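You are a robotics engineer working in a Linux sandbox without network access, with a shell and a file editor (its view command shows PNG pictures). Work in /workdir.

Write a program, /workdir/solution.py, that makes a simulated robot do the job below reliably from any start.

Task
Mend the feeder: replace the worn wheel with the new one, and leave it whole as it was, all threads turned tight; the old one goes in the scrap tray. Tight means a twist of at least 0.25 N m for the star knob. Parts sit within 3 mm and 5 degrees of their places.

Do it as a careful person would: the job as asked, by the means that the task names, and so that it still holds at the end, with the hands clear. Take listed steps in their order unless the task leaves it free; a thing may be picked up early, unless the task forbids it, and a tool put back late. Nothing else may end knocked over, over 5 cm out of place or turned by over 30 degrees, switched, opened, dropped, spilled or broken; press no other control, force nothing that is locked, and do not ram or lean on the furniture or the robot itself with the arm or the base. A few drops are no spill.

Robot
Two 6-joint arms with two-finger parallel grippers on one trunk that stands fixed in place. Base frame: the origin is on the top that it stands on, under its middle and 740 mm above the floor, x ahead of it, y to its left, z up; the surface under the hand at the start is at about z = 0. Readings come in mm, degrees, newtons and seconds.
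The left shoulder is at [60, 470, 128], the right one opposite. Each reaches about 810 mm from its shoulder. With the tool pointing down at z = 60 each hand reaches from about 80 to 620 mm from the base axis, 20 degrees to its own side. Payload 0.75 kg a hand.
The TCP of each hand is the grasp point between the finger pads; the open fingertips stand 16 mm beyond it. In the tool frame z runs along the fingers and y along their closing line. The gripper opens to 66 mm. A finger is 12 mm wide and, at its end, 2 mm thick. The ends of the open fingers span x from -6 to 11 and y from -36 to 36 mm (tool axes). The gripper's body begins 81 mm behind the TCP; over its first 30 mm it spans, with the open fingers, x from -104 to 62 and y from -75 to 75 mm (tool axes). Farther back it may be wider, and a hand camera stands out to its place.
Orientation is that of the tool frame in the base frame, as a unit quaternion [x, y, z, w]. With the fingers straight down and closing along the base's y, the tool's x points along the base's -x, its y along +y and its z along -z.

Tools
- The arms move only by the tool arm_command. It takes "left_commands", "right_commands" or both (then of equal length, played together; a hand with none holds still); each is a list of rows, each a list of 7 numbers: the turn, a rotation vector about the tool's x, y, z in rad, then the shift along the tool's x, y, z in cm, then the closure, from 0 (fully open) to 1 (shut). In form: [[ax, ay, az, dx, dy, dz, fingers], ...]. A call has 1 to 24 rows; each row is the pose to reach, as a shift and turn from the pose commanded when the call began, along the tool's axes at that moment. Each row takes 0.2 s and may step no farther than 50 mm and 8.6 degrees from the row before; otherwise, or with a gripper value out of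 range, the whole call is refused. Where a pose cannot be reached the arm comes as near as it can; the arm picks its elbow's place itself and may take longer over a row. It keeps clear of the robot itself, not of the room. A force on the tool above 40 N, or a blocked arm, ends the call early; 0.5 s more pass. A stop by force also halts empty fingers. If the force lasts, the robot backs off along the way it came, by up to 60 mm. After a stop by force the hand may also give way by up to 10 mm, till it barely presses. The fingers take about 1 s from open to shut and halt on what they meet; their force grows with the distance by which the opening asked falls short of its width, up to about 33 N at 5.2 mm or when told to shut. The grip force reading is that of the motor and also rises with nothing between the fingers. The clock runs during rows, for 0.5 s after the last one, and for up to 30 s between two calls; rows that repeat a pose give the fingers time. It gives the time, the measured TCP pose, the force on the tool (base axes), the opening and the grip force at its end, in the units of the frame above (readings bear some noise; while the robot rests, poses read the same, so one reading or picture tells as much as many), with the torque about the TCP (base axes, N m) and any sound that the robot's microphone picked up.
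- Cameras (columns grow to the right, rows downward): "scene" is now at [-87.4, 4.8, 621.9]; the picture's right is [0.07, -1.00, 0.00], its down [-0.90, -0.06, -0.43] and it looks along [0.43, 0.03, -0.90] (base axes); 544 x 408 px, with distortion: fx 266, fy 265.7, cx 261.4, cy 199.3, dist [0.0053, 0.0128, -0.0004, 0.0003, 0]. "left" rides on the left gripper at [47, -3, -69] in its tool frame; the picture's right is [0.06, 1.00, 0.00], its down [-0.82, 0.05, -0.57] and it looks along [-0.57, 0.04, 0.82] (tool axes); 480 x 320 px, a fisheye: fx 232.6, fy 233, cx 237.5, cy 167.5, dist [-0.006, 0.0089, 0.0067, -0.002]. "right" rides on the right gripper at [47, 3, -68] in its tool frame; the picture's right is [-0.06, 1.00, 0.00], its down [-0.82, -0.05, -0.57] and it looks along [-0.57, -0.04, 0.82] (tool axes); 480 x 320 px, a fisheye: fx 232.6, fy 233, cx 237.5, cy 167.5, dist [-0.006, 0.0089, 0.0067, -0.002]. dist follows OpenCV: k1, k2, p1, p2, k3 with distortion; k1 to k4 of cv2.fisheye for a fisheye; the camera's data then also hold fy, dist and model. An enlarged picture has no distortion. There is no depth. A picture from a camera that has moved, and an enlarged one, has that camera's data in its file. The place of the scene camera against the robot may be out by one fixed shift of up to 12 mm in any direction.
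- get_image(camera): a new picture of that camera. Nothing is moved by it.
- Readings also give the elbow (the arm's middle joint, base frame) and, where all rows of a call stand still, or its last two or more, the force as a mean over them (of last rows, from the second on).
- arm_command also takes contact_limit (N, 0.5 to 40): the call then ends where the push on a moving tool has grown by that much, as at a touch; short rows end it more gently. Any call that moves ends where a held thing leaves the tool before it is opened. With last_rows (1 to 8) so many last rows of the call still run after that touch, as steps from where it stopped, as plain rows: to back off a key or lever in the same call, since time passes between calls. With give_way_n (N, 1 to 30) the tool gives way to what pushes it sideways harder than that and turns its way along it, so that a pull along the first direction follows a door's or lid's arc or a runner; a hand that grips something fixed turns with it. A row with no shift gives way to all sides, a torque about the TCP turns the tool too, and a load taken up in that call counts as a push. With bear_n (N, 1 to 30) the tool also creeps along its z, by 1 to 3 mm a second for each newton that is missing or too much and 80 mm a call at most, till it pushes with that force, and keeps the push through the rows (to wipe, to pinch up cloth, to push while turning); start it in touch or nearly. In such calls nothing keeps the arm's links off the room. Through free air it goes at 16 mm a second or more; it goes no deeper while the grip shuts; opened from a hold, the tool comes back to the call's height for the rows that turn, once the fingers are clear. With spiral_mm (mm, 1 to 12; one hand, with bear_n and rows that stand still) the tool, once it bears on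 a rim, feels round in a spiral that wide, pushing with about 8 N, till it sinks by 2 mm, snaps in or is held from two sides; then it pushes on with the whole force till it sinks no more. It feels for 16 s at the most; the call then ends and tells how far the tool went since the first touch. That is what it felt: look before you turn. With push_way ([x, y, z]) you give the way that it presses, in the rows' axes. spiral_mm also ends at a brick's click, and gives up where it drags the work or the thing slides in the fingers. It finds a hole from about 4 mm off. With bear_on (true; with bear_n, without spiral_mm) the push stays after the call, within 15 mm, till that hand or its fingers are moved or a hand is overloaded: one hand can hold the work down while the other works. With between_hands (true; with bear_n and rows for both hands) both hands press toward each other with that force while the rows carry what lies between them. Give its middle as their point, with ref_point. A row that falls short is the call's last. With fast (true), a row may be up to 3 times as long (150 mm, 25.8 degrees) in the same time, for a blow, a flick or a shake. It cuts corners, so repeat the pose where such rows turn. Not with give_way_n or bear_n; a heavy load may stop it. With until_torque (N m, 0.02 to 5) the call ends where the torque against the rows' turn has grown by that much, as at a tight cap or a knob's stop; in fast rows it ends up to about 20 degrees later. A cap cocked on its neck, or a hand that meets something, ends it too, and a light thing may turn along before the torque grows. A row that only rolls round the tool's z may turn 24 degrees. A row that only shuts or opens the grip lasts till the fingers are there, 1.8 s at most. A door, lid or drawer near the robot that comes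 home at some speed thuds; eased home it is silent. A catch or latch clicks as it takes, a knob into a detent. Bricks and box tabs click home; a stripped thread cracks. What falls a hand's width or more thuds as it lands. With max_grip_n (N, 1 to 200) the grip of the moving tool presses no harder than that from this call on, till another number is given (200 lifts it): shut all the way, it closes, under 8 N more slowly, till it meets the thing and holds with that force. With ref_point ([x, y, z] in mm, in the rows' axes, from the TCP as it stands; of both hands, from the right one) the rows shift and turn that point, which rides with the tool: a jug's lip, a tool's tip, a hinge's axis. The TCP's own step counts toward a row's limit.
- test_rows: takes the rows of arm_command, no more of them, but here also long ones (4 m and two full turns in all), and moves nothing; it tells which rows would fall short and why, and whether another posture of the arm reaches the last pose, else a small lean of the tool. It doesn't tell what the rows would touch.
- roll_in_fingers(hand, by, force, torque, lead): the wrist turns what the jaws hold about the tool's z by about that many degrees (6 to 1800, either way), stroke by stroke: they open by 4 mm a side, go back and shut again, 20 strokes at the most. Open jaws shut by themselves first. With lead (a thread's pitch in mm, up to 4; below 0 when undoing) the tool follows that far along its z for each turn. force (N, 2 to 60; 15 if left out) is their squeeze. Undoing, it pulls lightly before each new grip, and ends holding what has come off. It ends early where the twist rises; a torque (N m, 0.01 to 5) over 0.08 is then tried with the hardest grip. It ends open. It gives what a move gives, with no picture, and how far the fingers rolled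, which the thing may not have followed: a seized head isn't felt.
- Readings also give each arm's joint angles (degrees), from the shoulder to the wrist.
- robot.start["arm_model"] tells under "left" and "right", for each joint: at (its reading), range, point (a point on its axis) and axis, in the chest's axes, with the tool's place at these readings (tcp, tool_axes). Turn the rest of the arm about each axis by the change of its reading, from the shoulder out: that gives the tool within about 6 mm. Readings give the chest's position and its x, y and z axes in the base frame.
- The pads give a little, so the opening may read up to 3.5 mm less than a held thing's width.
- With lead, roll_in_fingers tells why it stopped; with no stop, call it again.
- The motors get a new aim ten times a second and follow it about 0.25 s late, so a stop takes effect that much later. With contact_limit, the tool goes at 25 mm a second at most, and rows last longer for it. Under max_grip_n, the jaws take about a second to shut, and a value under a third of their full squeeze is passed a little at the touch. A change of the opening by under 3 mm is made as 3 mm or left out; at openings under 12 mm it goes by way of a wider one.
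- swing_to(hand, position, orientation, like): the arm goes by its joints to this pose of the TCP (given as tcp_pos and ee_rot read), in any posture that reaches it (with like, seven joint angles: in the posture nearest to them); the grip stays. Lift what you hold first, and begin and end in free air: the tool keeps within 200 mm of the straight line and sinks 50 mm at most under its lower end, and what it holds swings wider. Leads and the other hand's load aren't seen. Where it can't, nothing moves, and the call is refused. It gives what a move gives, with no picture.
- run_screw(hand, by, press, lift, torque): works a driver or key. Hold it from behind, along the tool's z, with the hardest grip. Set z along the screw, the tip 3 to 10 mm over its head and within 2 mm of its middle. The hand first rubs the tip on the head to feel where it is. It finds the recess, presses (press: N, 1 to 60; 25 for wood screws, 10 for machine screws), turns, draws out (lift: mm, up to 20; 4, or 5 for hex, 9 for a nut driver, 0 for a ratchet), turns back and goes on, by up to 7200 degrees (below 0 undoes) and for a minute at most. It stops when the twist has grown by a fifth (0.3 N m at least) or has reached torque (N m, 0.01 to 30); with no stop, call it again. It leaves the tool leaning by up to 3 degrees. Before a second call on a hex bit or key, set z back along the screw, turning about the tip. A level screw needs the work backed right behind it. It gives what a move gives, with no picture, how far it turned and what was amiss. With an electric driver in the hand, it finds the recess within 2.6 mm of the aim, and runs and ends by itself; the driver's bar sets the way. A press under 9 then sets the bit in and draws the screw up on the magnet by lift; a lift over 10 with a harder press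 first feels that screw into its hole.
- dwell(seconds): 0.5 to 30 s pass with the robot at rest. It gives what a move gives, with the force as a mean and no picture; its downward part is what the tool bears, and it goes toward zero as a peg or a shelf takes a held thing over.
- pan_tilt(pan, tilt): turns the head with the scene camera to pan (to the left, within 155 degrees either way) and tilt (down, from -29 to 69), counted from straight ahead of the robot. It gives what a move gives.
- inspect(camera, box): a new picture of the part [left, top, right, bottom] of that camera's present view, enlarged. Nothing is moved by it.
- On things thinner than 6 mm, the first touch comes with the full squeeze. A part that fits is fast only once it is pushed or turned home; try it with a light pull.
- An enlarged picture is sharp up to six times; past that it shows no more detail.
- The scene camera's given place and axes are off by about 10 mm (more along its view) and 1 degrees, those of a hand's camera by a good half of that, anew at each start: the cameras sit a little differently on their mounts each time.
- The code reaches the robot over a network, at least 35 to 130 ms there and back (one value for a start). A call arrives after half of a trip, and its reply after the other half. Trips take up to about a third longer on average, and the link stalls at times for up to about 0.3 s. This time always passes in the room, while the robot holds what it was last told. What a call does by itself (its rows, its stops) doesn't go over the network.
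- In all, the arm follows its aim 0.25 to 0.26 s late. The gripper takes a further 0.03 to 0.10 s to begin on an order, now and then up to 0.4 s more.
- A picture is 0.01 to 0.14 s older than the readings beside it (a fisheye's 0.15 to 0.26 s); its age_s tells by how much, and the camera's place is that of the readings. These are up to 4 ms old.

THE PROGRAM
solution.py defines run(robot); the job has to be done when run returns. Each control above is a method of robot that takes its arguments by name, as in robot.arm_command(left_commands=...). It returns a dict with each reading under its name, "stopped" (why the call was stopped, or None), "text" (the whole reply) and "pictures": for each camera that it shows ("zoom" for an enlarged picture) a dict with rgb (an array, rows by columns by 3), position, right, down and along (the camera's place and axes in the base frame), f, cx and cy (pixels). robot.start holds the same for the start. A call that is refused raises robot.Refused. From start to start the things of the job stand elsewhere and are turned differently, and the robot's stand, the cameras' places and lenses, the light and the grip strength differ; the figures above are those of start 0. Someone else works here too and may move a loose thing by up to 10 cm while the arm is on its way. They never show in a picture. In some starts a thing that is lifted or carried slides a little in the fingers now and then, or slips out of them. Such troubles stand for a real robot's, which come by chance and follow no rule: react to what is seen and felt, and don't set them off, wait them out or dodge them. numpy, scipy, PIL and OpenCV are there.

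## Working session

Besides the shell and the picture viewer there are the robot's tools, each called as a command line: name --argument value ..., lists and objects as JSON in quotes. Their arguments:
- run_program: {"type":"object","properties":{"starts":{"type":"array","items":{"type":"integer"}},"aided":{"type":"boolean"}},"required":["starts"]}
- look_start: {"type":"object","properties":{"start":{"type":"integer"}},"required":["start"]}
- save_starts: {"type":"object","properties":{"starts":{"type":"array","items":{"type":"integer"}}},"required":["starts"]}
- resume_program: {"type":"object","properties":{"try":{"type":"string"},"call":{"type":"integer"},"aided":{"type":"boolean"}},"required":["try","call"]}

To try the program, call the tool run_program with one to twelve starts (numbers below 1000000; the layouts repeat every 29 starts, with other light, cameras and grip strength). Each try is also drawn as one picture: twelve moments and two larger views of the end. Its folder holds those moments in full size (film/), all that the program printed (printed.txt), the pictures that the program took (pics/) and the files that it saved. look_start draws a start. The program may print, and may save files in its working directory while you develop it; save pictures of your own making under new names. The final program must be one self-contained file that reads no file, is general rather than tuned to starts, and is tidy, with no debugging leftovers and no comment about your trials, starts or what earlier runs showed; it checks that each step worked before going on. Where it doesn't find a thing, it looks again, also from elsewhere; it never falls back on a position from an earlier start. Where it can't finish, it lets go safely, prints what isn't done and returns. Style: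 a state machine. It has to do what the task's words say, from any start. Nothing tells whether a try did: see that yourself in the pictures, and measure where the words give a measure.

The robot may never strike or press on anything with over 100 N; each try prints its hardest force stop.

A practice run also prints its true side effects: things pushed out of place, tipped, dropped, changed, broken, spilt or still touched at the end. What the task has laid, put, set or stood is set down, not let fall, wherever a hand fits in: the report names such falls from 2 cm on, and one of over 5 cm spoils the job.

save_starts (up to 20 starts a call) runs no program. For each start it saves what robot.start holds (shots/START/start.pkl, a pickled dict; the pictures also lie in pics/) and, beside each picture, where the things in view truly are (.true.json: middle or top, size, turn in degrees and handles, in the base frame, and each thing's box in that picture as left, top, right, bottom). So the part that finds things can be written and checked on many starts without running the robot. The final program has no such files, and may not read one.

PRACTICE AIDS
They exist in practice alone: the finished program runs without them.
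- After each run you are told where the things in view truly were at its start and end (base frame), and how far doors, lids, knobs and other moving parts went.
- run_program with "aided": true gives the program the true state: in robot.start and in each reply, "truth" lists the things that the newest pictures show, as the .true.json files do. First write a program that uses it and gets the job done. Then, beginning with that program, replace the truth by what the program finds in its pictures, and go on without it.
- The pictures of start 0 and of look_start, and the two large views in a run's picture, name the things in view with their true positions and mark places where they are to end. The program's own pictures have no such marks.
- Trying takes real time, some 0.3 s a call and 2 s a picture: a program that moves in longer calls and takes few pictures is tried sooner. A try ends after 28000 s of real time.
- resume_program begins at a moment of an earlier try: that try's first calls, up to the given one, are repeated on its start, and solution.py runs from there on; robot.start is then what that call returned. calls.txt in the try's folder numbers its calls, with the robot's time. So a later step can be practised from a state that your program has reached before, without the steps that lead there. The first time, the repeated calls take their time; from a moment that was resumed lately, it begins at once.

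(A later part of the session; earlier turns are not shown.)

```bash
cd /workdir && cat src/e_arm.py
```

```text
# ---------------------------------------------------------------- an arm

JOINTS = [0, 1, 3, 4, 5, 6]
LEVER = np.array([1, 1, 1, 200, 200, 200])
IN_DEGREES = np.r_[np.ones(3), np.degrees(np.ones(3))]
WRIST_TO_TCP, LINK, FULL_STRETCH = 200.0, 303.0, 600.0
# Tolerances: for a slide, and for poses (x, y, z and the turns about them).
ARRIVED = 0.8
FINE, FAIR = np.array([0.6, 0.6, 1.5, 0.6, 0.6, 0.7]), np.array([1.2, 1.2, 1.5, 1.2, 1.2, 3.0])


def bridged(poses, mm=48.0):
    """The poses after the first, with more in between where a step is too long for one row."""
    rows = []
    for a, b in zip(poses, poses[1:]):
        way = gap(a, b)
        count = int(np.ceil(max(norm(way[:3]) / mm, np.degrees(norm(way[3:])) / 8.3, 1)))
        rows += [nudged(a, way * k / count) for k in range(1, count + 1)]
    return rows


class Chain:
    """The kinematics of an arm."""

    def __init__(self, model, chest):
        self.at = np.radians(model["at"])[JOINTS]
        self.points, self.axes = np.array(model["point"])[JOINTS] + chest, unit(np.array(model["axis"])[JOINTS])
        self.home = pose(np.add(model["tcp"], chest), squared(np.transpose(model["tool_axes"])))
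        self.shoulder = self.points[1]

    def forward(self, q):
        """The tool's pose and the Jacobian."""
        T, axes, points = np.eye(4), [], []
        for axis, point, R in zip(self.axes, self.points, rot(self.axes * (q - self.at)[:, None])):
            axes.append(T[:3, :3] @ axis)
            points.append(T[:3, :3] @ point + T[:3, 3])
            T = T @ pose(point - R @ point, R)
        T = T @ self.home
        return T, np.vstack([np.cross(axes, T[:3, 3] - np.array(points)).T, np.transpose(axes)])

    def inverse(self, T, q):
        for _ in range(25):
            reached, jacobian = self.forward(q)
            miss = gap(reached, T) * LEVER
            if norm(miss) < 0.01:
                break
            weighted = jacobian * LEVER[:, None]
            step = np.linalg.solve(weighted.T @ weighted + 4 * np.eye(6), weighted.T @ miss)
            q = q + step * min(1.0, 0.4 / np.abs(step).max())
        return q

    def wrist(self, T):
        """From the shoulder to the wrist."""
        return T[..., :3, 3] - WRIST_TO_TCP * T[..., :3, 2] - self.shoulder

    def forearm(self, T):
        """The forearm's direction, along the tool's axes."""
        wrist = self.wrist(T)
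        along, cosine = unit(wrist), np.minimum(norm(wrist, axis=-1, keepdims=True) / (2 * LINK), 1)
        forearm = cosine * along - np.sqrt(1 - cosine ** 2) * unit(UP - along * along[..., 2:])
        return np.einsum("...ij,...i->...j", T[..., :3, :3], forearm)

    def roll_of(self, T):
        """The last joint's angle; at zero the camera's side of the tool faces the elbow."""
        forearm = self.forearm(T)
        return np.degrees(np.arctan2(forearm[..., 1], -forearm[..., 0]))

    def bearing(self, position):
        """The yaw of the way from a point to the shoulder."""
        return np.degrees(np.arctan2(*(self.shoulder - position)[1::-1]))

    def yielding(self, T):
        """How far the joints rest short of their commands: by their sag, and by a dead band against their motion."""
        reach = norm(self.wrist(T)[:2])
        return (np.radians([0, -reach / 410, -0.52, 0, 0, 0]),
                np.radians([0.25, 0.28 + reach / 1050, 0.42, 0.18, 0.22, 0.3]))

    def within_reach(self, T):
        wrist = self.wrist(T)
        return pose(T[:3, 3] - unit(wrist) * max(0.0, norm(wrist) - FULL_STRETCH), T[:3, :3])

    def strain(self, T):
        """A cost for tool poses that stretch, fold, bend or twist the arm."""
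        wrist, roll = self.wrist(T), np.abs(self.roll_of(T))
        stretch, bend = norm(wrist, axis=-1), np.degrees(np.arccos(self.forearm(T)[..., 2].clip(-1, 1)))
        return (excess(stretch, 400, 400) + excess(stretch, 565, 28) + excess(stretch, 592, 6)
                + excess(-norm(wrist[..., :2], axis=-1), -220, 90) + excess(np.abs(bend - 75), 42, 4)
                + excess(roll, 0, 500) + excess(roll, 125, 40) + excess(roll, 160, 5))

    def arc(self, start, goal, bow):
        """Poses from start to goal, bowed sideways by so many mm, with the last joint inside its range."""
        way = goal[:3, 3] - start[:3, 3]
        ends = np.array([np.r_[rotvec((inv(downward(0, 0, 0, yaw_of(T))) @ T)[:3, :3]),
                               np.radians(roll + wrap(self.bearing(T[:3, 3]) - yaw_of(T) - roll))]
                         for T in (start, goal) for roll in [self.roll_of(T)]])
        poses = []
        for t in np.linspace(0, 1, int(max(norm(way) / 25, np.degrees(norm(ends[1] - ends[0])) / 7)) + 2):
            position = start[:3, 3] + t * way + 4 * t * (1 - t) * bow * unit(np.cross(UP, way))
            *lean, turn = ends[0] + t * (ends[1] - ends[0])
            poses.append(downward(*position, self.bearing(position) - np.degrees(turn)) @ pose(rotation=rot(lean)))
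        return np.array(poses)


class Arm:
    """One arm with its gripper and camera. Poses are true ones: the readings as corrected by pictures."""

    def __init__(self, robot, side):
        self.robot, self.side = robot, side
        self.chain = Chain(robot.start["arm_model"][side], robot.start["chest position"])
        self.lens = Lens(robot, side)
        self.rest = downward(self.chain.shoulder[0] + 180, self.chain.shoulder[1] * 1.02, 230, 180)
        self.closure, self.width, self.load, self.held = 0.0, 0.0, None, SAME
        self.parked = self.calibrated = self.aim_known = False
        self.drags, self.setbacks = {1: [6.0], -1: [4.0]}, []
        # What separates the true pose from the read one: joint zeros, the base's place, a local rest.
        self.error = np.zeros(16)
        self.doubt = np.diag(np.r_[np.radians([0.8, 0.8, 0.8, 2.5, 2.5, 3.5]), 15, 15, 4, 0.026, np.zeros(6)] ** 2)
        self.read = None
        self.note(robot.start)
        self.aim = self.chain.forward(self.q + self.sag)[0]
        self.mount = inv(self.read) @ camera_pose(robot.start["pictures"][side])

    # -- readings and their correction

    def note(self, reply):
        read = pose(reply[self.side + "_tcp_pos"], Rotation.from_quat(reply[self.side + "_ee_rot"]).as_matrix())
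        if self.read is not None:
            self.doubt[10:, 10:] += spread(0.1, 0.03) * (norm(gap(self.read, read) * IN_DEGREES) + 1)
        self.read = read
        self.q = self.chain.inverse(read, np.radians(reply[self.side + "_joint angles"])[JOINTS])
        self.sag, self.band = self.chain.yielding(read)
        self.opening = reply[self.side + "_finger_gap"]
        self.force, self.torque = np.array(reply[self.side + "_force"]), np.array(reply[self.side + "_torque"])

    def error_terms(self, q):
        T, jacobian = self.chain.forward(q)
        base = np.c_[np.eye(6)[:, :3], np.r_[np.cross(UP, T[:3, 3] - (200, 0, 0)), UP]]
        return np.c_[jacobian, base, np.eye(6)]

    @property
    def tool(self):
        return nudged(self.read, self.error_terms(self.q) @ self.error)

    @property
    def camera(self):
        return self.tool @ self.mount

    def lever_terms(self, T):
        """How the error terms show at a pose, were it to ride with the tool."""
        shift = np.eye(6)
        shift[:3, 3:] = np.cross(T[:3, 3] - self.tool[:3, 3], np.eye(3))
        return shift @ self.error_terms(self.q)

    def doubt_at(self, T):
        """The covariance with which the camera places a thing that stands at T."""
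        return self.lever_terms(T) @ self.doubt @ self.lever_terms(T).T

    def correct(self, fit, known, axes=slice(None)):
        """Learn from a thing that the fit shows and that is known to stand at a pose, along these axes."""
        before = self.error
        for _ in range(2):
            seen = self.camera @ fit.T
            H = self.lever_terms(seen)[axes]
            gain = self.doubt @ H.T @ inv(H @ self.doubt @ H.T + turned(fit.cov, inv(self.camera))[axes][:, axes])
            self.error = before + gain @ (gap(seen, known)[axes] + H @ (self.error - before))
        self.doubt = self.doubt - gain @ H @ self.doubt

    def joints_for(self, T, q):
        """The joint readings near q at which the tool truly stands at T, or as near as it reaches."""
        for _ in range(3):
            q = self.chain.inverse(self.chain.within_reach(nudged(T, -self.error_terms(q) @ self.error)), q)
        return q

    def miss(self, goal):
        """What is left to go (mm and degrees) for the load, or else for the tool."""
        return gap(self.tool @ self.held, goal) * IN_DEGREES

    # -- commands

    def play(self, aims, **options):
        """Command a list of poses, one a row. Returns whether a limit among the options ended it."""
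        for first in range(0, len(aims), 20):
            steps = inv(self.aim) @ aims[first:first + 20]
            rows = np.c_[rotvec(steps[:, :3, :3]), steps[:, :3, 3] / 10, np.full(len(steps), self.closure)]
            reply = self.robot.arm_command(**{self.side + "_commands": rows.tolist()}, **options)
            self.note(reply)
            self.aim, self.parked = self.aim @ steps[-1], False
            stop = reply["stopped"]
            if not stop and "out of reach" in reply["text"] and np.abs(self.lag - self.sag).max() > np.radians(2):
                stop = f"the {self.side} hand cannot go there"
            if stop:
                self.aim, self.aim_known = self.chain.forward(self.q + self.sag)[0], False
                if options and "torque" in stop:
                    return True
                raise Trouble(stop)
        return False

    def regain_aim(self):
        """Make the commanded pose known again after a stop. To be done in free air."""
        if not self.aim_known:
            angles = np.insert(np.degrees(self.q), 2, 0.0)
            self.note(self.robot.swing_to(hand=self.side, position=self.aim[:3, 3].tolist(), like=angles.tolist(),
                                          orientation=Rotation.from_matrix(self.aim[:3, :3]).as_quat().tolist()))
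            self.aim_known = True

    @property
    def lag(self):
        return self.chain.inverse(self.aim, self.q) - self.q

    def command(self, joints):
        """Command these sets of joint angles in turn, and wait at the last."""
        aims = bridged([self.aim] + [self.chain.forward(q)[0] for q in joints])
        self.play(aims + aims[-1:])

    # -- motion

    def follow(self, poses):
        """Go through tool poses, one a row, allowing for the joints' sag and friction."""
        joints, aims, lead = [self.q], [], np.clip((self.lag - self.sag) / self.band, -1, 1)
        for T in poses:
            joints.append(self.joints_for(T, joints[-1]))
            lead = np.clip(lead + (joints[-1] - joints[-2]) / np.radians(0.1), -1, 1)
            sag, band = self.chain.yielding(T)
            aims.append(joints[-1] + sag + 0.7 * band * lead)
        self.command(aims)

    def move(self, goal, mm=10.0):
        """Bring the load, or else the tool, to a pose in a straight line, by rows of at most so many mm."""
        self.follow(bridged([self.tool, goal @ inv(self.held)], mm))

    def creep(self, goal, tolerance):
        """One small step to a pose, by those joints whose part in it matters for the tolerance."""
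        need, lag = self.joints_for(goal @ inv(self.held), self.q) - self.q, self.lag
        effect = norm(self.chain.forward(self.q)[1] * (IN_DEGREES / tolerance)[:, None], axis=0)
        need = need * (np.abs(need) * effect > 0.3)
        edge = self.sag + 0.8 * self.band * np.sign(need)
        self.command([self.q + np.where((edge - lag) * need > 0, edge, lag) + 0.8 * need])

    def settle(self, goal, tolerance, tries=8):
        """Close in on a pose, against the joints' friction, till it is within the tolerance or bears on something."""
        for _ in range(tries):
            if norm(self.miss(goal) / tolerance) < 1 or self.force[2] > 15:
                return
            self.creep(goal, tolerance)

    def slide(self, goal, push, mm=3.0, axis=UP):
        """Go up or down along an axis to a pose by feel, pushing so many newtons beyond the friction.

        Returns the height that is left.
        """
        way = 1 if self.miss(goal)[2] > 0 else -1
        left, drags = way * self.miss(goal)[2], self.drags[way]
        for _ in range(int(left / mm) * 2 + 12):
            if left < ARRIVED:
                break
            self.creep(pose(-way * max(0.0, left - mm) * axis / axis[2]) @ goal, FINE * (2, 2, 1, 1.5, 1.5, 1.5))
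            before, left = left, way * self.miss(goal)[2]
            beyond = -way * self.force[2] - np.median(drags[-5:])
            if before - left > mm / 2 and beyond < push + 8:
                drags.append(-way * self.force[2])
            elif beyond > push:
                break
        return left

    def wiggle(self, degrees):
        """Stir with the wrist, keeping the push."""
        centre = self.q + self.lag
        turns = np.linspace(0, 4 * np.pi, 17)
        stir = np.c_[np.zeros((17, 3)), np.cos(turns), np.sin(turns), 2.5 * np.sin(turns * 1.5)] * np.radians(degrees)
        self.command([*(centre + stir), centre])

    def relax(self):
        """Stop pushing."""
        self.command([self.q + np.clip(self.lag, self.sag - 0.6 * self.band, self.sag + 0.6 * self.band)])

    def roll(self, degrees, step=22.0, **options):
        """Turn about the tool's axis, anticlockwise as seen from above."""
        turns = np.linspace(0, degrees, int(np.ceil(abs(degrees) / step)) + 1)[1:]
        return self.play([self.aim @ flat(yaw=-turn) for turn in turns], **options)

    def grip(self, opening):
        """Set the fingers' opening (0 shuts them) and wait for them."""
        closure = 1 - opening / FULL_OPENING
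        if closure != self.closure:
            self.closure = closure
            self.play([self.aim])

    def shut(self, width):
        """Shut the fingers. Returns whether they hold something of this width."""
        self.width = width
        self.grip(0)
        return self.holding

    @property
    def holding(self):
        return self.closure == 1 and abs(self.opening - self.width) < 5

    # -- its shape

    def skin(self):
        """Points on the fingers and on the load, in the tool's frame."""
        points = Fingers(self.opening).skin()
        return np.vstack([points, carry(self.held, np.r_[self.load.foot, self.load.bounds])]) if self.load else points

    def stances(self):
        """Poses in which the load can be rested at the origin: upright, or else as the hand's leans leave it."""
        if tilt_of(self.held) > 155:
            return SAME[None]
        leans = [(0, pitch, 0) for pitch in range(-48, 49, 8)] + [(0, 0, roll) for roll in (-40, 40)]
        poses = downward(0, 0, 0, 0) @ turnings((0, 0, 0), leans) @ pose(rotation=self.held[:3, :3])
        return np.array([raised(T, -self.load.lowest(T)) for T in poses])

    def blockers(self, thing):
        """What of the hand and its load may hide a thing, in the camera's frame."""
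        solids = placed(Fingers(self.opening).hull(), inv(self.mount), 1.0)
        if self.load not in (None, thing):
            solids += placed(self.load.hull, inv(self.mount) @ self.held, 2.0)
        return solids
```

```bash
cd /workdir && cat src/f_bench.py; cat dev/fake.py
```

```text
# ---------------------------------------------------------------- the bench

SLANT_A_COST = 8.0  # degrees that a fallen part is left from upright, for each unit of cost


def looked_up(image, points):
    """The values of a grid, or of a stack of grids 10 mm apart, at points."""
    cells = np.clip(np.round((points[..., :2] - GRID_CORNER) / CELL), 0, np.subtract(GRID_SHAPE, 1)).astype(int)
    levels = (np.clip((points[..., 2] - 4) // 10, 0, len(image) - 1).astype(int),) if image.ndim == 3 else ()
    return image[(*levels, cells[..., 0], cells[..., 1])]


class Room:
    """The free space over the bench, for judging tool poses."""

    def __init__(self, heights):
        self.free = np.array([depth_in(heights <= z) - depth_in(heights > z) for z in range(0, 280, 10)])

    def clearance(self, points):
        return looked_up(self.free, points).min(-1)

    def crowding(self, tools, skin):
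        """A cost for tool poses that bring the fingers or the hand close to something, or to the table."""
        fingers, hand = carry(tools, skin), carry(tools, HAND) - 12 * UP
        near = -self.clearance(hand)
        return (excess(-self.clearance(fingers), -14, 9) + excess(-fingers[..., 2].min(-1), -2, 2)
                + excess(near, -45, 30) + excess(near, -12, 6) + excess(-hand[..., 2].min(-1), -14, 6))

    def effort(self, arm, part, tools):
        """A cost for working on a part from these tool poses. Those like ones that led to trouble cost more."""
        alike = sum((apart(tools, T) < 40) & (np.abs(wrap(yaw_of(tools) - yaw_of(T))) < 35) for T in arm.setbacks)
        return (arm.chain.strain(raised(tools, part.entry + 25)) + excess(180 - tilt_of(tools), 0, 25)
                + self.crowding(tools, Fingers(part.opening).skin()) + 0.6 * alike)


class Bench:
    """Where the things stand, and what room they leave."""

    def __init__(self, arms):
        self.poses, self.seated = {}, {KNOB, PLATE, WORN_WHEEL}
        self.bare, self.clutter = np.zeros(GRID_SHAPE, bool), np.zeros(GRID_SHAPE, np.float32)
        self.robot = np.zeros(GRID_SHAPE, np.float32)
        mast = [(32, z + 70, (-0.45 * z, 0)) for z in range(0, 280, 20)]
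        for radius, height, centre in mast + [(60, 200, arm.chain.shoulder[:2]) for arm in arms]:
            paint(self.robot, circle(radius, *centre), height)

    def things(self):
        """The poses of all things whose place is known."""
        seated = {part: self.poses[FEEDER] @ part.seat for part in self.seated} if FEEDER in self.poses else {}
        return {**self.poses, **seated}

    def missing(self):
        return [thing for thing in THINGS if thing not in self.poses and thing not in self.seated]

    def forget(self, thing):
        self.poses.pop(thing, None)
        self.seated.discard(thing)

    def loosen(self, part):
        """Note that a part may have left its seat."""
        self.poses[part] = self.things()[part]
        self.seated.discard(part)

    def seat(self, part):
        self.forget(part)
        self.seated.add(part)

    def in_tray(self, T):
        return TRAY in self.poses and np.all(np.abs((inv(self.poses[TRAY]) @ T)[:2, 3]) < (75, 60))

    def floor(self, thing, T):
        return TRAY.floor if isinstance(thing, Part) and self.in_tray(T) else 0.0

    def stands(self, thing, T):
        """Whether a pose, as seen, is an upright one on the table or in the tray."""
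        off = np.abs(carry(T, thing.foot)[:, 2] - self.floor(thing, T)).max()
        return tilt_of(T) < 10 and off < (15 if isinstance(thing, Part) else 50)

    def scrapped(self):
        """Whether the worn wheel lies on the tray's floor."""
        T = self.poses.get(WORN_WHEEL)
        return T is not None and self.in_tray(T @ flat(z=12)) and WORN_WHEEL.lowest(T) < 18

    def astray(self):
        """The parts that have to be picked up from where they fell, the highest first."""
        parts = [thing for thing, T in self.poses.items() if isinstance(thing, Part) and not self.stands(thing, T)
                 and not (thing is WORN_WHEEL and self.scrapped())]
        return sorted(parts, key=lambda part: -self.poses[part][2, 3])

    # -- seeing

    def sight(self, lens, camera, thing, poses, doubt, blockers=(), loose=True):
        """Fit a thing that is expected at one of these poses, with this covariance, to a new enlarged picture.

        A loose thing may have been turned over or end for end, so its twin poses are tried too. A loose part that
        lies on top of other things is taken not to be hidden by them.
        """
        expected = inv(camera) @ np.array(poses)
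        search = np.clip(2.5 * np.sqrt(doubt.diagonal()[:2].max()), 4.0, 32.0)
        on_top = loose and isinstance(thing, Part) and thing.lowest(poses[0]) > 20
        others = {other: inv(camera) @ P for other, P in self.things().items()
                  if other is not thing and apart(P, poses[0]) < 220 and not on_top}

        def hiding(seen):
            near = {**others, **{part: seen @ part.seat for part in self.seated if thing is FEEDER}}
            return [*blockers] + [planes for other, P in near.items() for planes in placed(other.hull, P, 1.5)]

        shot = lens.shoot(carry(expected, thing.bounds).reshape(-1, 3), search)
        seen = best_fit(thing, shot, expected, turned(doubt, camera), hiding(expected[0]), search).T
        fits = [Fit(thing, shot, seen @ twin, seen @ twin, spread(20, 5), hiding(seen), 3.0 if n else 1.5)
                for n, twin in enumerate(thing.twins if loose else [SAME])]
        return max(fits, key=lambda fit: fit.merit + 4 * (fit is fits[0]))

    def hunches(self, view, thing):
        """Where a view hints at a thing that may lie anyhow, on the table or on top of something."""
        eye, likely = view.camera[:3, 3], self.clutter < 120
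        places = (view.patches(thing, view.changed(thing) & likely, 3)
                  or view.patches(thing, view.tinted(thing) & likely, 2))
        return [pose((eye - T[:3, 3]) * 22 / eye[2]) @ T for T in places]

    def guesses(self, view, thing, hunches):
        """Sets of poses to try for a thing, with their covariance: where it was, upright elsewhere, and fallen."""
        last = self.poses.get(thing)
        if last is not None:
            yield [last], spread(10, (1, 1, 5) if self.stands(thing, last) else 6)
        for T in view.patches(thing, view.tinted(thing) & (self.clutter < 120), 6):
            yield ([T, T @ flat(yaw=180)] if thing is FEEDER else [T],
                   spread((10, 10, 12), (1, 1, 4 if thing.period >= 180 else 180)))
        for T in hunches if isinstance(thing, Part) else []:
            yield T @ thing.tumbles, spread((13, 13, 20), np.degrees(7 / thing.radius))

    def find(self, view, thing, hunches=()):
        """Look for a thing in a view. Returns whether it was found. The feeder also sets the view's camera right."""
        others = [P for other, P in self.things().items() if other is not thing and isinstance(other, Part)]
        fits = []
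        for poses, doubt in self.guesses(view, thing, hunches):
            fit = self.sight(view.lens, view.camera, thing, poses, doubt, view.blockers)
            seen = view.camera @ fit.T
            if isinstance(thing, Part):
                possible = -20 < thing.lowest(seen) < 90 and all(norm(gap(seen, P)[:3]) > 12 for P in others)
            else:
                possible = self.stands(thing, seen)
            if fit.good and possible:
                fits.append(fit)
                if fit.sure:
                    break
        if not fits:
            return False
        fit = max(fits, key=lambda fit: fit.merit)
        found = self.grounded(thing, view.camera @ fit.T, view.camera[:3, 3])
        if thing is FEEDER:
            view.camera = found @ inv(fit.T)
            found = self.feeder_way(view, found, self.poses.get(FEEDER))
        self.poses[thing] = found
        return True

    def grounded(self, thing, T, eye):
        """A pose seen from afar, moved along the line of sight till the thing rests, if it nearly does."""
        T = levelled(T, T[2, 3]) if self.stands(thing, T) else T
        ray, drop = T[:3, 3] - eye, self.floor(thing, T) - thing.lowest(T)
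        return pose(ray * drop / ray[2]) @ T if self.stands(thing, T) or drop > -10 else T

    def feeder_way(self, view, T, last):
        """The feeder's pose with its ends told apart: as before, or else by the knob."""
        if last is None:
            doubt = spread((3, 3, 4), (1, 1, 40))
            shares = [self.sight(view.lens, view.camera, KNOB, [T @ flat(yaw=turn) @ KNOB.seat], doubt).share
                      for turn in (0, 180)]
            return T @ flat(yaw=180 * np.argmax(shares))
        T = T @ flat(yaw=180 * (abs(wrap(yaw_of(T) - yaw_of(last))) > 90))
        return last if apart(T, last) < 4 and abs(wrap(yaw_of(T) - yaw_of(last))) < 2 else T

    def map_clutter(self, view):
        """Take all that is neither table nor a known thing to rise steeply from its edge."""
        bare, known = view.bare(), np.zeros(GRID_SHAPE, np.uint8)
        for thing, T in self.things().items():
            paint(known, view.silhouette(thing, T), 1)
        apart_from_known = cv2.dilate(known, disc(28)) == 0
        unknown = cv2.morphologyEx(np.uint8(~bare & apart_from_known), cv2.MORPH_OPEN, disc(10))
        unknown = (cv2.morphologyEx(unknown, cv2.MORPH_CLOSE, disc(44)) > 0) & apart_from_known
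        self.bare, self.clutter = bare & ~unknown, 2.5 * depth_in(unknown)

    # -- planning

    def heights(self, without=None):
        """How high the known things stand."""
        heights = np.zeros(GRID_SHAPE, np.float32)
        blocks = [corners for thing, T in self.things().items() if thing is not without
                  for corners in (carry(T, corners_of(block)) for block in thing.blocks)]
        for corners in sorted(blocks, key=lambda corners: corners[:, 2].max()):
            paint(heights, corners, float(np.floor(corners[:, 2].max())))
        return heights

    def room(self, without=None):
        return Room(np.max([self.heights(without), self.clutter, self.robot], 0))

    def route(self, arm, goal):
        """Tool poses that lead to a goal: over the known things, and round the tall ones."""
        start, skin, room = arm.tool, arm.skin(), self.room()
        under = cv2.dilate(self.heights(), disc(28)) + (18 if arm.calibrated else 30)
        routes = []
        for bow in np.array([0, 1, -1, 2, -2]) * min(50.0, apart(start, goal) / 5):
            poses = arm.chain.arc(start, goal, bow)
            points = carry(poses, np.r_[skin, HAND])
            need = (looked_up(under, points) - points[..., 2]).max(1)
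            poses[:, 2, 3] += np.maximum(need - apart(poses[:, None], poses), 0).max(1)
            cost = room.crowding(poses, skin) + arm.chain.strain(poses)
            routes.append((cost.max() + cost.mean() + abs(bow) / 300, poses))
        poses = min(routes, key=lambda route: route[0])[1]
        return bridged([start, poses[0]], 15.0) + list(poses[1:]) + bridged([poses[-1], goal], 10.0)

    def spots(self, radius):
        """Places on the bare table that leave this much room."""
        places = GRID[::4, ::4][depth_in(self.bare & (self.heights() == 0))[::4, ::4] > radius]
        return places[(places[:, 0] > 60) & (places[:, 0] < 450) & (np.abs(places[:, 1]) < 420)]

    def spot_for(self, arm, taker=None):
        """Where the arm had best set its load down: in reach of the taker, or else out of the way."""
        part, room = arm.load, self.room()
        places = self.spots(part.foot[:, 1].max() + 8)
        if not len(places):
            raise Trouble("no free place on the table")
        stances = np.concatenate([flat(yaw=yaw) @ arm.stances() for yaw in range(0, 360, 20)])
        poses = np.array([flat(*place) for place in places])[:, None] @ stances
        foot = carry(poses, part.foot)
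        rim = np.minimum(looked_up(depth_in(self.bare), foot).min(-1), room.clearance(foot * (1, 1, 0)))
        cost = (room.effort(arm, part, poses @ inv(arm.held)) + excess(-rim, -60, 50) + excess(-rim, -15, 5)
                + apart(poses, arm.tool) / 800 + part.slant(stances) / SLANT_A_COST)
        if taker:
            cost += room.effort(taker, part, poses[:, :1] @ part.grasps).min(1)[:, None]
        else:
            cost += excess(-np.abs(poses[..., 1, 3]), -150, 200)
        return poses[cheapest(cost)]
"""A crude kinematic stand-in for the robot, to check the planner and code paths offline."""
import sys,pickle,glob,json,os,time
src=''.join(open(f).read() for f in sorted(glob.glob('/workdir/src/[a-z]_*.py')))+open('/workdir/dev/hooks.py').read()
open('/tmp/all.py','w').write(src); exec(compile(src,'/tmp/all.py','exec'))
def truth_of(n):
    T={}
    for f in glob.glob(f'/workdir/shots/{n}/pics/*.true.json'):
        d=json.load(open(f)); d=d if isinstance(d,list) else d.get('things',d)
        T.update({t['name']:t for t in d if 'centre' in t})
    return T
class FR:
    class Refused(Exception): pass
    def __init__(s,n):
        s.start=pickle.load(open(f'/workdir/shots/{n}/start.pkl','rb')); t=truth_of(n)
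        g=lambda k:flat(*t[k]['centre'][:2],0,t[k]['yaw'])
        F=g('strap feeder'); s.P={FEEDER:F,NEW_WHEEL:g('new wheel'),TRAY:g('scrap tray') if 'scrap tray' in t else {2:flat(215,140,0,-85),5:flat(230,100,0,-82)}[n]}
        for p in (KNOB,PLATE,WORN_WHEEL): s.P[p]=F@p.seat
        s.ch={h:Chain(s.start['arm_model'][h],s.start['chest position']) for h in('left','right')}
        s.q={h:np.radians(s.start[h+'_joint angles'])[JOINTS] for h in s.ch}
        s.sag=np.radians([0,-1.2,-.4,0,0,0]); s.band=np.radians([.35,.6,.5,.2,.25,.4])
        s.aim={h:s.ch[h].forward(s.q[h]+s.sag)[0] for h in s.ch}; s.gap={h:66. for h in s.ch}; s.held={h:None for h in s.ch}; s.F={h:0 for h in s.ch}; s.tq=0.15
        s.thread=0.0; s.lim={h:np.radians(s.start['arm_model'][h]['range'])[JOINTS] for h in s.ch}; s.qs=[]; s.rows=0; s.minmast=1e9
    def reply(s,stopped=None):
        r={'stopped':stopped,'text':''}
        for h in s.ch:
            T=s.ch[h].forward(s.q[h])[0]
            r.update({h+'_tcp_pos':T[:3,3],h+'_ee_rot':Rotation.from_matrix(T[:3,:3]).as_quat(),h+'_joint angles':np.insert(np.degrees(s.q[h]),2,0),h+'_finger_gap':s.gap[h],h+'_force':[0,0,s.F[h]],h+'_torque':[0,0,s.tq]})
        return r
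    def go(s,h,aim):
        c=s.ch[h]; qa=c.inverse(aim,s.q[h]); old=c.forward(s.q[h])[0]
        assert norm(gap(c.forward(qa)[0],aim)*LEVER)<2,('unreachable',aim)
        q=np.clip(s.q[h],qa-s.sag-s.band,qa-s.sag+s.band); T=c.forward(q)[0]; s.F[h]=0; s.aim[h]=aim
        if np.any(qa<s.lim[h][:,0]) or np.any(qa>s.lim[h][:,1]): print('!!LIMIT',h,np.degrees(qa))
        if s.held[h]:
            p,H=s.held[h]; W=T@H; S=s.P[FEEDER]@p.seat; lo,hi=0,1e9
            if apart(W,S)<6:
                lo=S[2,3]
                if p is KNOB:
                    s.thread+=wrap(yaw_of(T)-yaw_of(old))/360*1.25 if s.P[p][2,3]<lo+8.5 else 0; s.thread=min(s.thread,8)
                    s.tq=0.15+max(0,-s.thread)*10; lo+=s.thread; hi=lo if s.thread<7.9 else 1e9
            dz=np.clip(W[2,3],lo,hi)-W[2,3]; s.F[h]=2*dz
            if dz: q=c.inverse(raised(T,dz),q); T=c.forward(q)[0]
            s.P[p]=T@H
            if p is KNOB and apart(W,S)<6 and s.thread<7.9 and W[2,3]<S[2,3]+9: s.P[p]=flat(*S[:2,3],s.P[p][2,3],yaw_of(s.P[p]))
        s.q[h]=q; s.qs.append(np.degrees(q)); s.rows+=1; s.minmast=min(s.minmast,norm(carry(T,HAND)[:,:2],axis=1).min())
    def arm_command(s,until_torque=None,**k):
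        (key,rows),=k.items(); h=key.split('_')[0]; a0=s.aim[h]; last=SAME; assert len(rows)<=24
        for r in rows:
            S=pose(np.array(r[3:6])*10,rot(r[:3])); d=gap(SAME,inv(last)@S); last=S
            assert norm(d[:3])<=50 and (np.degrees(norm(d[3:]))<=8.6 or (norm(d[3:5])<1e-6 and abs(np.degrees(d[5]))<=24)),d
            s.go(h,a0@S); T=s.ch[h].forward(s.q[h])[0]
            if r[6]==1 and not s.held[h]:
                s.gap[h]=0
                for p in (KNOB,PLATE,WORN_WHEEL,NEW_WHEEL):
                    if norm((s.P[p]@p.grasps[0])[:3,3]-T[:3,3])<9: s.held[h]=(p,inv(T)@s.P[p]); s.gap[h]=p.size[0]; break
            elif r[6]<1: s.held[h]=None; s.gap[h]=66*(1-r[6])
            if until_torque and s.tq>0.45: return s.reply('the torque grew')
        return s.reply()
    def swing_to(s,hand,position,orientation,like): s.go(hand,pose(position,Rotation.from_quat(orientation).as_matrix())); return s.reply()
    def pan_tilt(s,**k): return s.reply()
    def get_image(s,camera): return {'pictures':s.start['pictures']}
class FF:
    good=True; count=100
    def __init__(s,T,share): s.T,s.cov,s.share=T,spread(.2,.2),share; s.good=share>.5
def fsight(self,lens,camera,thing,T,doubt,blockers=(),loose=True):
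    T=T[0]; P=R.P[thing]; P=P@flat(yaw=-round((yaw_of(P)-yaw_of(T))/thing.period)*thing.period)
    return FF(inv(camera)@P,1.0 if apart(P,T)<35 else 0.2)
Bench.sight=fsight
View.patches=lambda s,thing,mask,count:[levelled(R.P[thing])]
Lens.shoot=lambda s,*a:None
def best_fit(model,shot,e,*a): return FF(e[0],1)
Fit=lambda m,s,T,*a:FF(T,1)
_mc=Bench.map_clutter
def mc(self,view):
    if not self.bare.any(): _mc(self,view); self.clutter[GRID[...,0]<250]*=1
Bench.map_clutter=mc
if __name__=='__main__':
    os.chdir('/tmp')
    for n in map(int,sys.argv[1:]):
        R=FR(n); print('#########',n); run(R); qs=np.array(R.qs); print('RESULT',n,'rows',R.rows,'mast',round(R.minmast),'qmin',qs.min(0).round(),'qmax',qs.max(0).round())
```

```bash
cd /workdir && sed -n 1,300p src/g_job.py
```

```text
# ---------------------------------------------------------------- handling the parts

TIGHT, TIGHTENING = 0.25, 0.45  # N m: what is asked, and what is aimed at
STROKE = KNOB.period
RISE = THREAD_PITCH * STROKE / 360
MOST_STROKES = int(2 * THREAD_LENGTH / RISE)
HOPELESS = 40.0  # an effort at which a grasp is not tried


class Hands:
    """The two arms at work on the bench. One works at a time, while the other is parked."""

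    def __init__(self, robot):
        self.arms = [Arm(robot, "right"), Arm(robot, "left")]
        self.bench = Bench(self.arms)

    @property
    def feeder(self):
        return self.bench.poses[FEEDER]

    def travel(self, arm, goal):
        """Take the load, or else the tool, to a pose."""
        if not arm.aim_known:
            arm.move(raised(arm.tool @ arm.held, max(0.0, 135 - arm.tool[2, 3])))
            arm.regain_aim()
        arm.follow(self.bench.route(arm, goal @ inv(arm.held)))

    def park(self, arm):
        if not arm.parked:
            self.travel(arm, arm.rest)
            arm.parked = True

    def ready(self, arm):
        """Clear the way for an arm, and see that its camera's place is known."""
        for other in self.arms:
            if other is not arm:
                self.park(other)
        if not arm.calibrated:
            self.calibrate(arm)

    # -- looking

    def calibrate(self, arm):
        """Find the camera's place on the hand from the look of the open fingers against the bare table."""
        places = self.bench.spots(20)
        backs = np.array([[downward(*place, 100, yaw) for yaw in range(0, 360, 45)] for place in places])
        tools = backs @ flat(70)
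        cost = (arm.chain.strain(tools) + self.bench.room().crowding(tools, arm.skin())
                + excess(-looked_up(depth_in(self.bench.bare), backs[..., :3, 3]), -120, 80))
        arm.grip(FULL_OPENING)
        for _ in range(4):
            best = cheapest(cost)
            self.travel(arm, tools[best])
            fingers, nominal, doubt = Fingers(arm.opening), inv(arm.mount), spread(6, 0.6)
            shot = arm.lens.shoot(carry(nominal, [[0, -48, 0], [0, 48, 0], [9, 0, 16], [-15, 0, -10]]), 12)
            seen = best_fit(fingers, shot, [nominal], doubt, [], 14).T
            seen = pose(seen[:3, 3], nominal[:3, :3])
            fit = Fit(fingers, shot, seen, seen, doubt, [], 1.5)
            if fit.good:
                arm.mount, arm.calibrated = inv(fit.T), True
                return
            cost += apart(backs, backs[best]) < 60
        raise Trouble(f"the {arm.side} camera does not show its fingers clearly")

    def sight(self, arm, thing, T, slacks):
        """Fit a thing near pose T by the hand's camera, searching more widely each time. Returns None if in vain."""
        for slack in slacks:
            doubt = slack if thing is arm.load else slack + arm.doubt_at(T)
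            fit = self.bench.sight(arm.lens, arm.camera, thing, [T], doubt, arm.blockers(thing),
                                   loose=thing in self.bench.poses)
            if fit.good:
                return fit
        return None

    def examine(self, thing, place):
        """Look for a thing from three sides of a place, and all over each view. Returns whether it was found."""
        bench, yaws = self.bench, np.arange(0, 360, 30)
        tools = np.array([backed(grasp(*place[:3, 3], yaw, -15), 140) for yaw in yaws])
        cost = np.array([arm.chain.strain(tools) + bench.room().crowding(tools, arm.skin()) for arm in self.arms])
        for _ in range(3):
            index, side = cheapest(cost)
            if cost[index, side] > HOPELESS:
                break
            arm = self.arms[index]
            self.ready(arm)
            arm.grip(FULL_OPENING)
            self.travel(arm, tools[side])
            view = View(arm.lens, arm.camera, arm.blockers(None))
            if bench.find(view, thing, [place] + bench.hunches(view, thing)[:1]):
                return True
            cost += 4 * (np.abs(wrap(yaws - yaws[side])) < 70)
        return False

    def see_feeder(self, arm):
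        """Correct the arm by the look of the feeder."""
        fit = self.sight(arm, FEEDER, self.feeder, [spread(1, 0.5), spread(10, 3)])
        if fit is None:
            raise Trouble("the feeder is not where it was")
        arm.correct(fit, self.feeder)

    def see_seated(self, arm, part, height=0.0):
        """The pose, in the feeder's frame, of a part that is expected so high above its seat; None if not seen."""
        swing = 40 if part is KNOB else 2
        fit = self.sight(arm, part, self.feeder @ raised(part.seat, height),
                         [spread(1, (1, 1, swing)), spread((4, 4, 10), (3, 3, swing))])
        return fit and inv(self.feeder) @ arm.camera @ fit.T

    def see_home(self, arm, part, leeway=0.0):
        """Whether a part is seen to lie in its seat, or no higher than the leeway above it."""
        self.see_feeder(arm)
        seen = self.see_seated(arm, part, leeway / 2)
        return (seen is not None and apart(seen, part.seat) < 2.5 + leeway / 5 and tilt_of(seen) < 4 + leeway / 2
                and -2.5 < seen[2, 3] - part.seat[2, 3] < 2.5 + leeway)

    def see_loose(self, arm, thing, slack):
        """Place a loose thing by the hand's camera. If it stands upright, that corrects the arm's height and lean."""
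        bench, T = self.bench, self.bench.poses[thing]
        slacks = [spread((mm, mm, 1), (1, 1, turn)) if bench.stands(thing, T) else spread(mm, turn)
                  for mm, turn in (slack, (14, 30))]
        fit = self.sight(arm, thing, T, slacks)
        if fit is None:
            bench.forget(thing)
            raise Trouble(f"the {thing.name} is not where it was")
        bench.poses[thing] = seen = arm.camera @ fit.T
        if bench.stands(thing, seen):
            arm.correct(fit, levelled(seen, bench.floor(thing, seen)), [2, 3, 4])
            bench.poses[thing] = levelled(arm.camera @ fit.T, bench.floor(thing, seen))

    def see_load(self, arm, needed=True):
        """Check that the load is still held, and measure how it sits in the fingers."""
        if not arm.holding:
            raise Trouble(f"the {arm.load.name} has left the fingers")
        swing = 20 if arm.load is KNOB else 6
        fit = self.sight(arm, arm.load, arm.tool @ arm.held, [spread(2, (3, 3, swing)), spread(6, (10, 10, 30))])
        if fit:
            arm.held = arm.mount @ fit.T
        elif needed:
            raise Trouble(f"the camera does not show how the {arm.load.name} sits in the fingers")

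    # -- taking

    def efforts(self, arm, part, poses):
        """The cost of each of the part's grasps, at the best of these poses."""
        return self.bench.room(part).effort(arm, part, np.array(poses)[:, None] @ part.grasps).min(0)

    def fetch(self, part, onward):
        """Take a part up with the arm that suits what comes next, which onward gives as a cost for each arm.

        Where no grasp suits both ends, the part is first passed on by way of the table.
        """
        onward = np.array([cost + np.zeros(len(part.grasps)) for cost in onward])
        for relays in range(3):
            here = np.array([self.efforts(arm, part, [self.bench.things()[part]]) for arm in self.arms])
            if relays == 2 or (here + onward).min() < here.min() + onward.min() + 1.5:
                break
            giver, taker = self.arms[cheapest(here)[0]], self.arms[cheapest(onward)[0]]
            self.pick(giver, part, self.approach(giver, part, part.grasps, 0.0))
            self.set_down(giver, self.bench.spot_for(giver, taker))
        index = cheapest(here + onward)[0]
        arm = self.arms[index]
        self.pick(arm, part, self.approach(arm, part, part.grasps, onward[index]))
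        return arm

    def approach(self, arm, part, grasps, onward):
        """Look at a part from above, then from close by. Returns the grasp for which the hand then stands ready."""
        self.ready(arm)
        arm.grip(part.opening)
        turning = 0.0
        for distance, slack in ((70, (8, 8)), (34, (2, 3))):
            tools = self.bench.things()[part] @ grasps
            effort = self.bench.room(part).effort(arm, part, tools)
            best = np.argmin(effort + onward + turning)
            if effort[best] > HOPELESS:
                raise Trouble(f"there is no way to grip the {part.name} as it lies")
            self.travel(arm, backed(tools[best], distance))
            if part in self.bench.seated:
                self.see_feeder(arm)
            else:
                self.see_loose(arm, part, slack)
            turning = excess(np.abs(wrap(yaw_of(self.bench.things()[part] @ grasps) - yaw_of(arm.tool))), 0, 60)
        return grasps[best]

    def pick(self, arm, part, grasp):
        """Bring the fingers round a part by feel, grip it and lift it clear."""
        T = self.bench.things()[part]
        goal = T @ grasp
        if norm(gap(arm.chain.within_reach(goal), goal)) > 10 or norm(arm.miss(goal)[3:]) > 30:
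            raise Trouble(f"the {part.name} does not lie within the hand's reach")
        arm.grip(max(part.opening, part.width(grasp) + 10))
        arm.move(backed(goal, 26))
        arm.settle(backed(goal, 26), FAIR * (1, 1, 3, 1, 1, 0.5))
        left = arm.slide(goal, push=8, mm=6.0, axis=goal[:3, 2])
        if left > 4:
            raise Trouble(f"the fingers met something beside the {part.name}")
        arm.settle(goal if left < ARRIVED else backed(goal, left + 2), FAIR, tries=4)
        self.bench.loosen(part)
        if not arm.shut(part.width(grasp)):
            raise Trouble(f"the fingers missed the {part.name}")
        if not self.lift(arm, 12 if self.bench.stands(part, T) else part.entry + 8):
            raise Trouble(f"the {part.name} does not come up")
        self.take_over(arm, part, inv(grasp))

    def lift(self, arm, height):
        """Draw the hand straight up, stirring where its part sticks. Returns whether it came up."""
        goal = raised(arm.tool @ arm.held, height)
        for stir in (0.5, 1.0, 1.5):
            if arm.slide(goal, push=16, mm=4.0) < 6:
                return True
            arm.wiggle(stir)
        arm.relax()
        return False

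    def take_over(self, arm, part, held):
        self.bench.forget(part)
        arm.load, arm.held = part, held
        self.see_load(arm, needed=False)

    # -- putting

    def let_go(self, arm, opening):
        arm.relax()
        arm.load, arm.held = None, SAME
        arm.grip(opening)

    def set_down(self, arm, target):
        """Rest the load on the table or in the tray, by feel. One that is not upright is left to settle."""
        part = arm.load
        self.travel(arm, raised(target, 22))
        self.see_load(arm, needed=False)
        arm.move(raised(target, 18))
        arm.slide(raised(target, -15), push=5)
        T = arm.tool @ arm.held
        if abs(T[2, 3] - target[2, 3]) > 10:
            arm.move(raised(T, 20))
            raise Trouble(f"the {part.name} found no ground where it was to stand")
        self.let_go(arm, arm.width + 11)
        arm.move(backed(arm.tool, 45))
        if tilt_of(target) < 1:
            self.bench.poses[part] = levelled(T, target[2, 3])
            self.see_loose(arm, part, (4, 5))

    def put_on(self, arm, goal, entry, leeway):
        """Line the load up by sight and lower it over the pins, to within the leeway of a pose on the feeder."""
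        part, hover = arm.load, raised(goal, entry + 4)
        above = raised(goal, entry + 16)
        self.travel(arm, flat(*(above @ inv(arm.held))[:2, 0] * -30) @ above)
        self.see_feeder(arm)
        for _ in range(4):
            self.see_load(arm)
            arm.move(raised(hover, 4))
            self.see_feeder(arm)
            self.see_load(arm)
            arm.settle(hover, FINE)
            for stir in (0.6, 1.0, 1.5, 0.0):
                if arm.slide(raised(goal, -5), push=9) - 5 < leeway:
                    return
                if stir:
                    arm.wiggle(stir)
            arm.relax()
            if not self.lift(arm, arm.miss(raised(hover, 6))[2]):
                break
        raise Trouble(f"the {part.name} does not go home")

    def fit(self, part):
        """Bring a wheel or the plate to its seat and see that it lies there."""
        seats = np.array([self.feeder @ part.seat @ flat(yaw=yaw) for yaw in range(0, 360, part.period)])
        arm = self.fetch(part, [self.efforts(arm, part, seats) for arm in self.arms])
        seat = seats[np.argmin(self.bench.room().effort(arm, part, seats @ inv(arm.held)))]
        self.put_on(arm, seat, part.entry, 2.0)
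        self.let_go(arm, part.opening)
        self.bench.seat(part)
        arm.move(raised(arm.tool, 45))
        self.check_seat(arm, part)

    def check_seat(self, arm, part):
        if not self.see_home(arm, part):
            self.bench.loosen(part)
            raise Trouble(f"the {part.name} does not lie in its seat")

    # -- the knob

    def knob_sector(self, arm):
        """The cost and the lowest yaw of the sector in which an arm best makes its strokes on the knob."""
        yaws = np.arange(0, 360, 12)
        cost = self.bench.room(KNOB).effort(arm, KNOB, np.array([self.over_knob(yaw, 0) for yaw in yaws]))
        worst = np.max([np.roll(cost, -k) for k in range(-2, STROKE // 12 + 1)], 0)
        return worst.min(), yaws[np.argmin(worst)]

    def over_knob(self, yaw, height):
        """The tool's pose for gripping the knob when that stands so high above its seat."""
        return downward(*(self.feeder @ raised(KNOB.seat, height) @ KNOB.grasps[0])[:3, 3], yaw)

    def reach_knob(self, arm, yaw):
        """Bring the open fingers round the knob. Returns its height above its seat."""
        self.ready(arm)
        arm.grip(KNOB.opening)
        for height in (70, 36):
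            self.travel(arm, self.over_knob(yaw, height))
```

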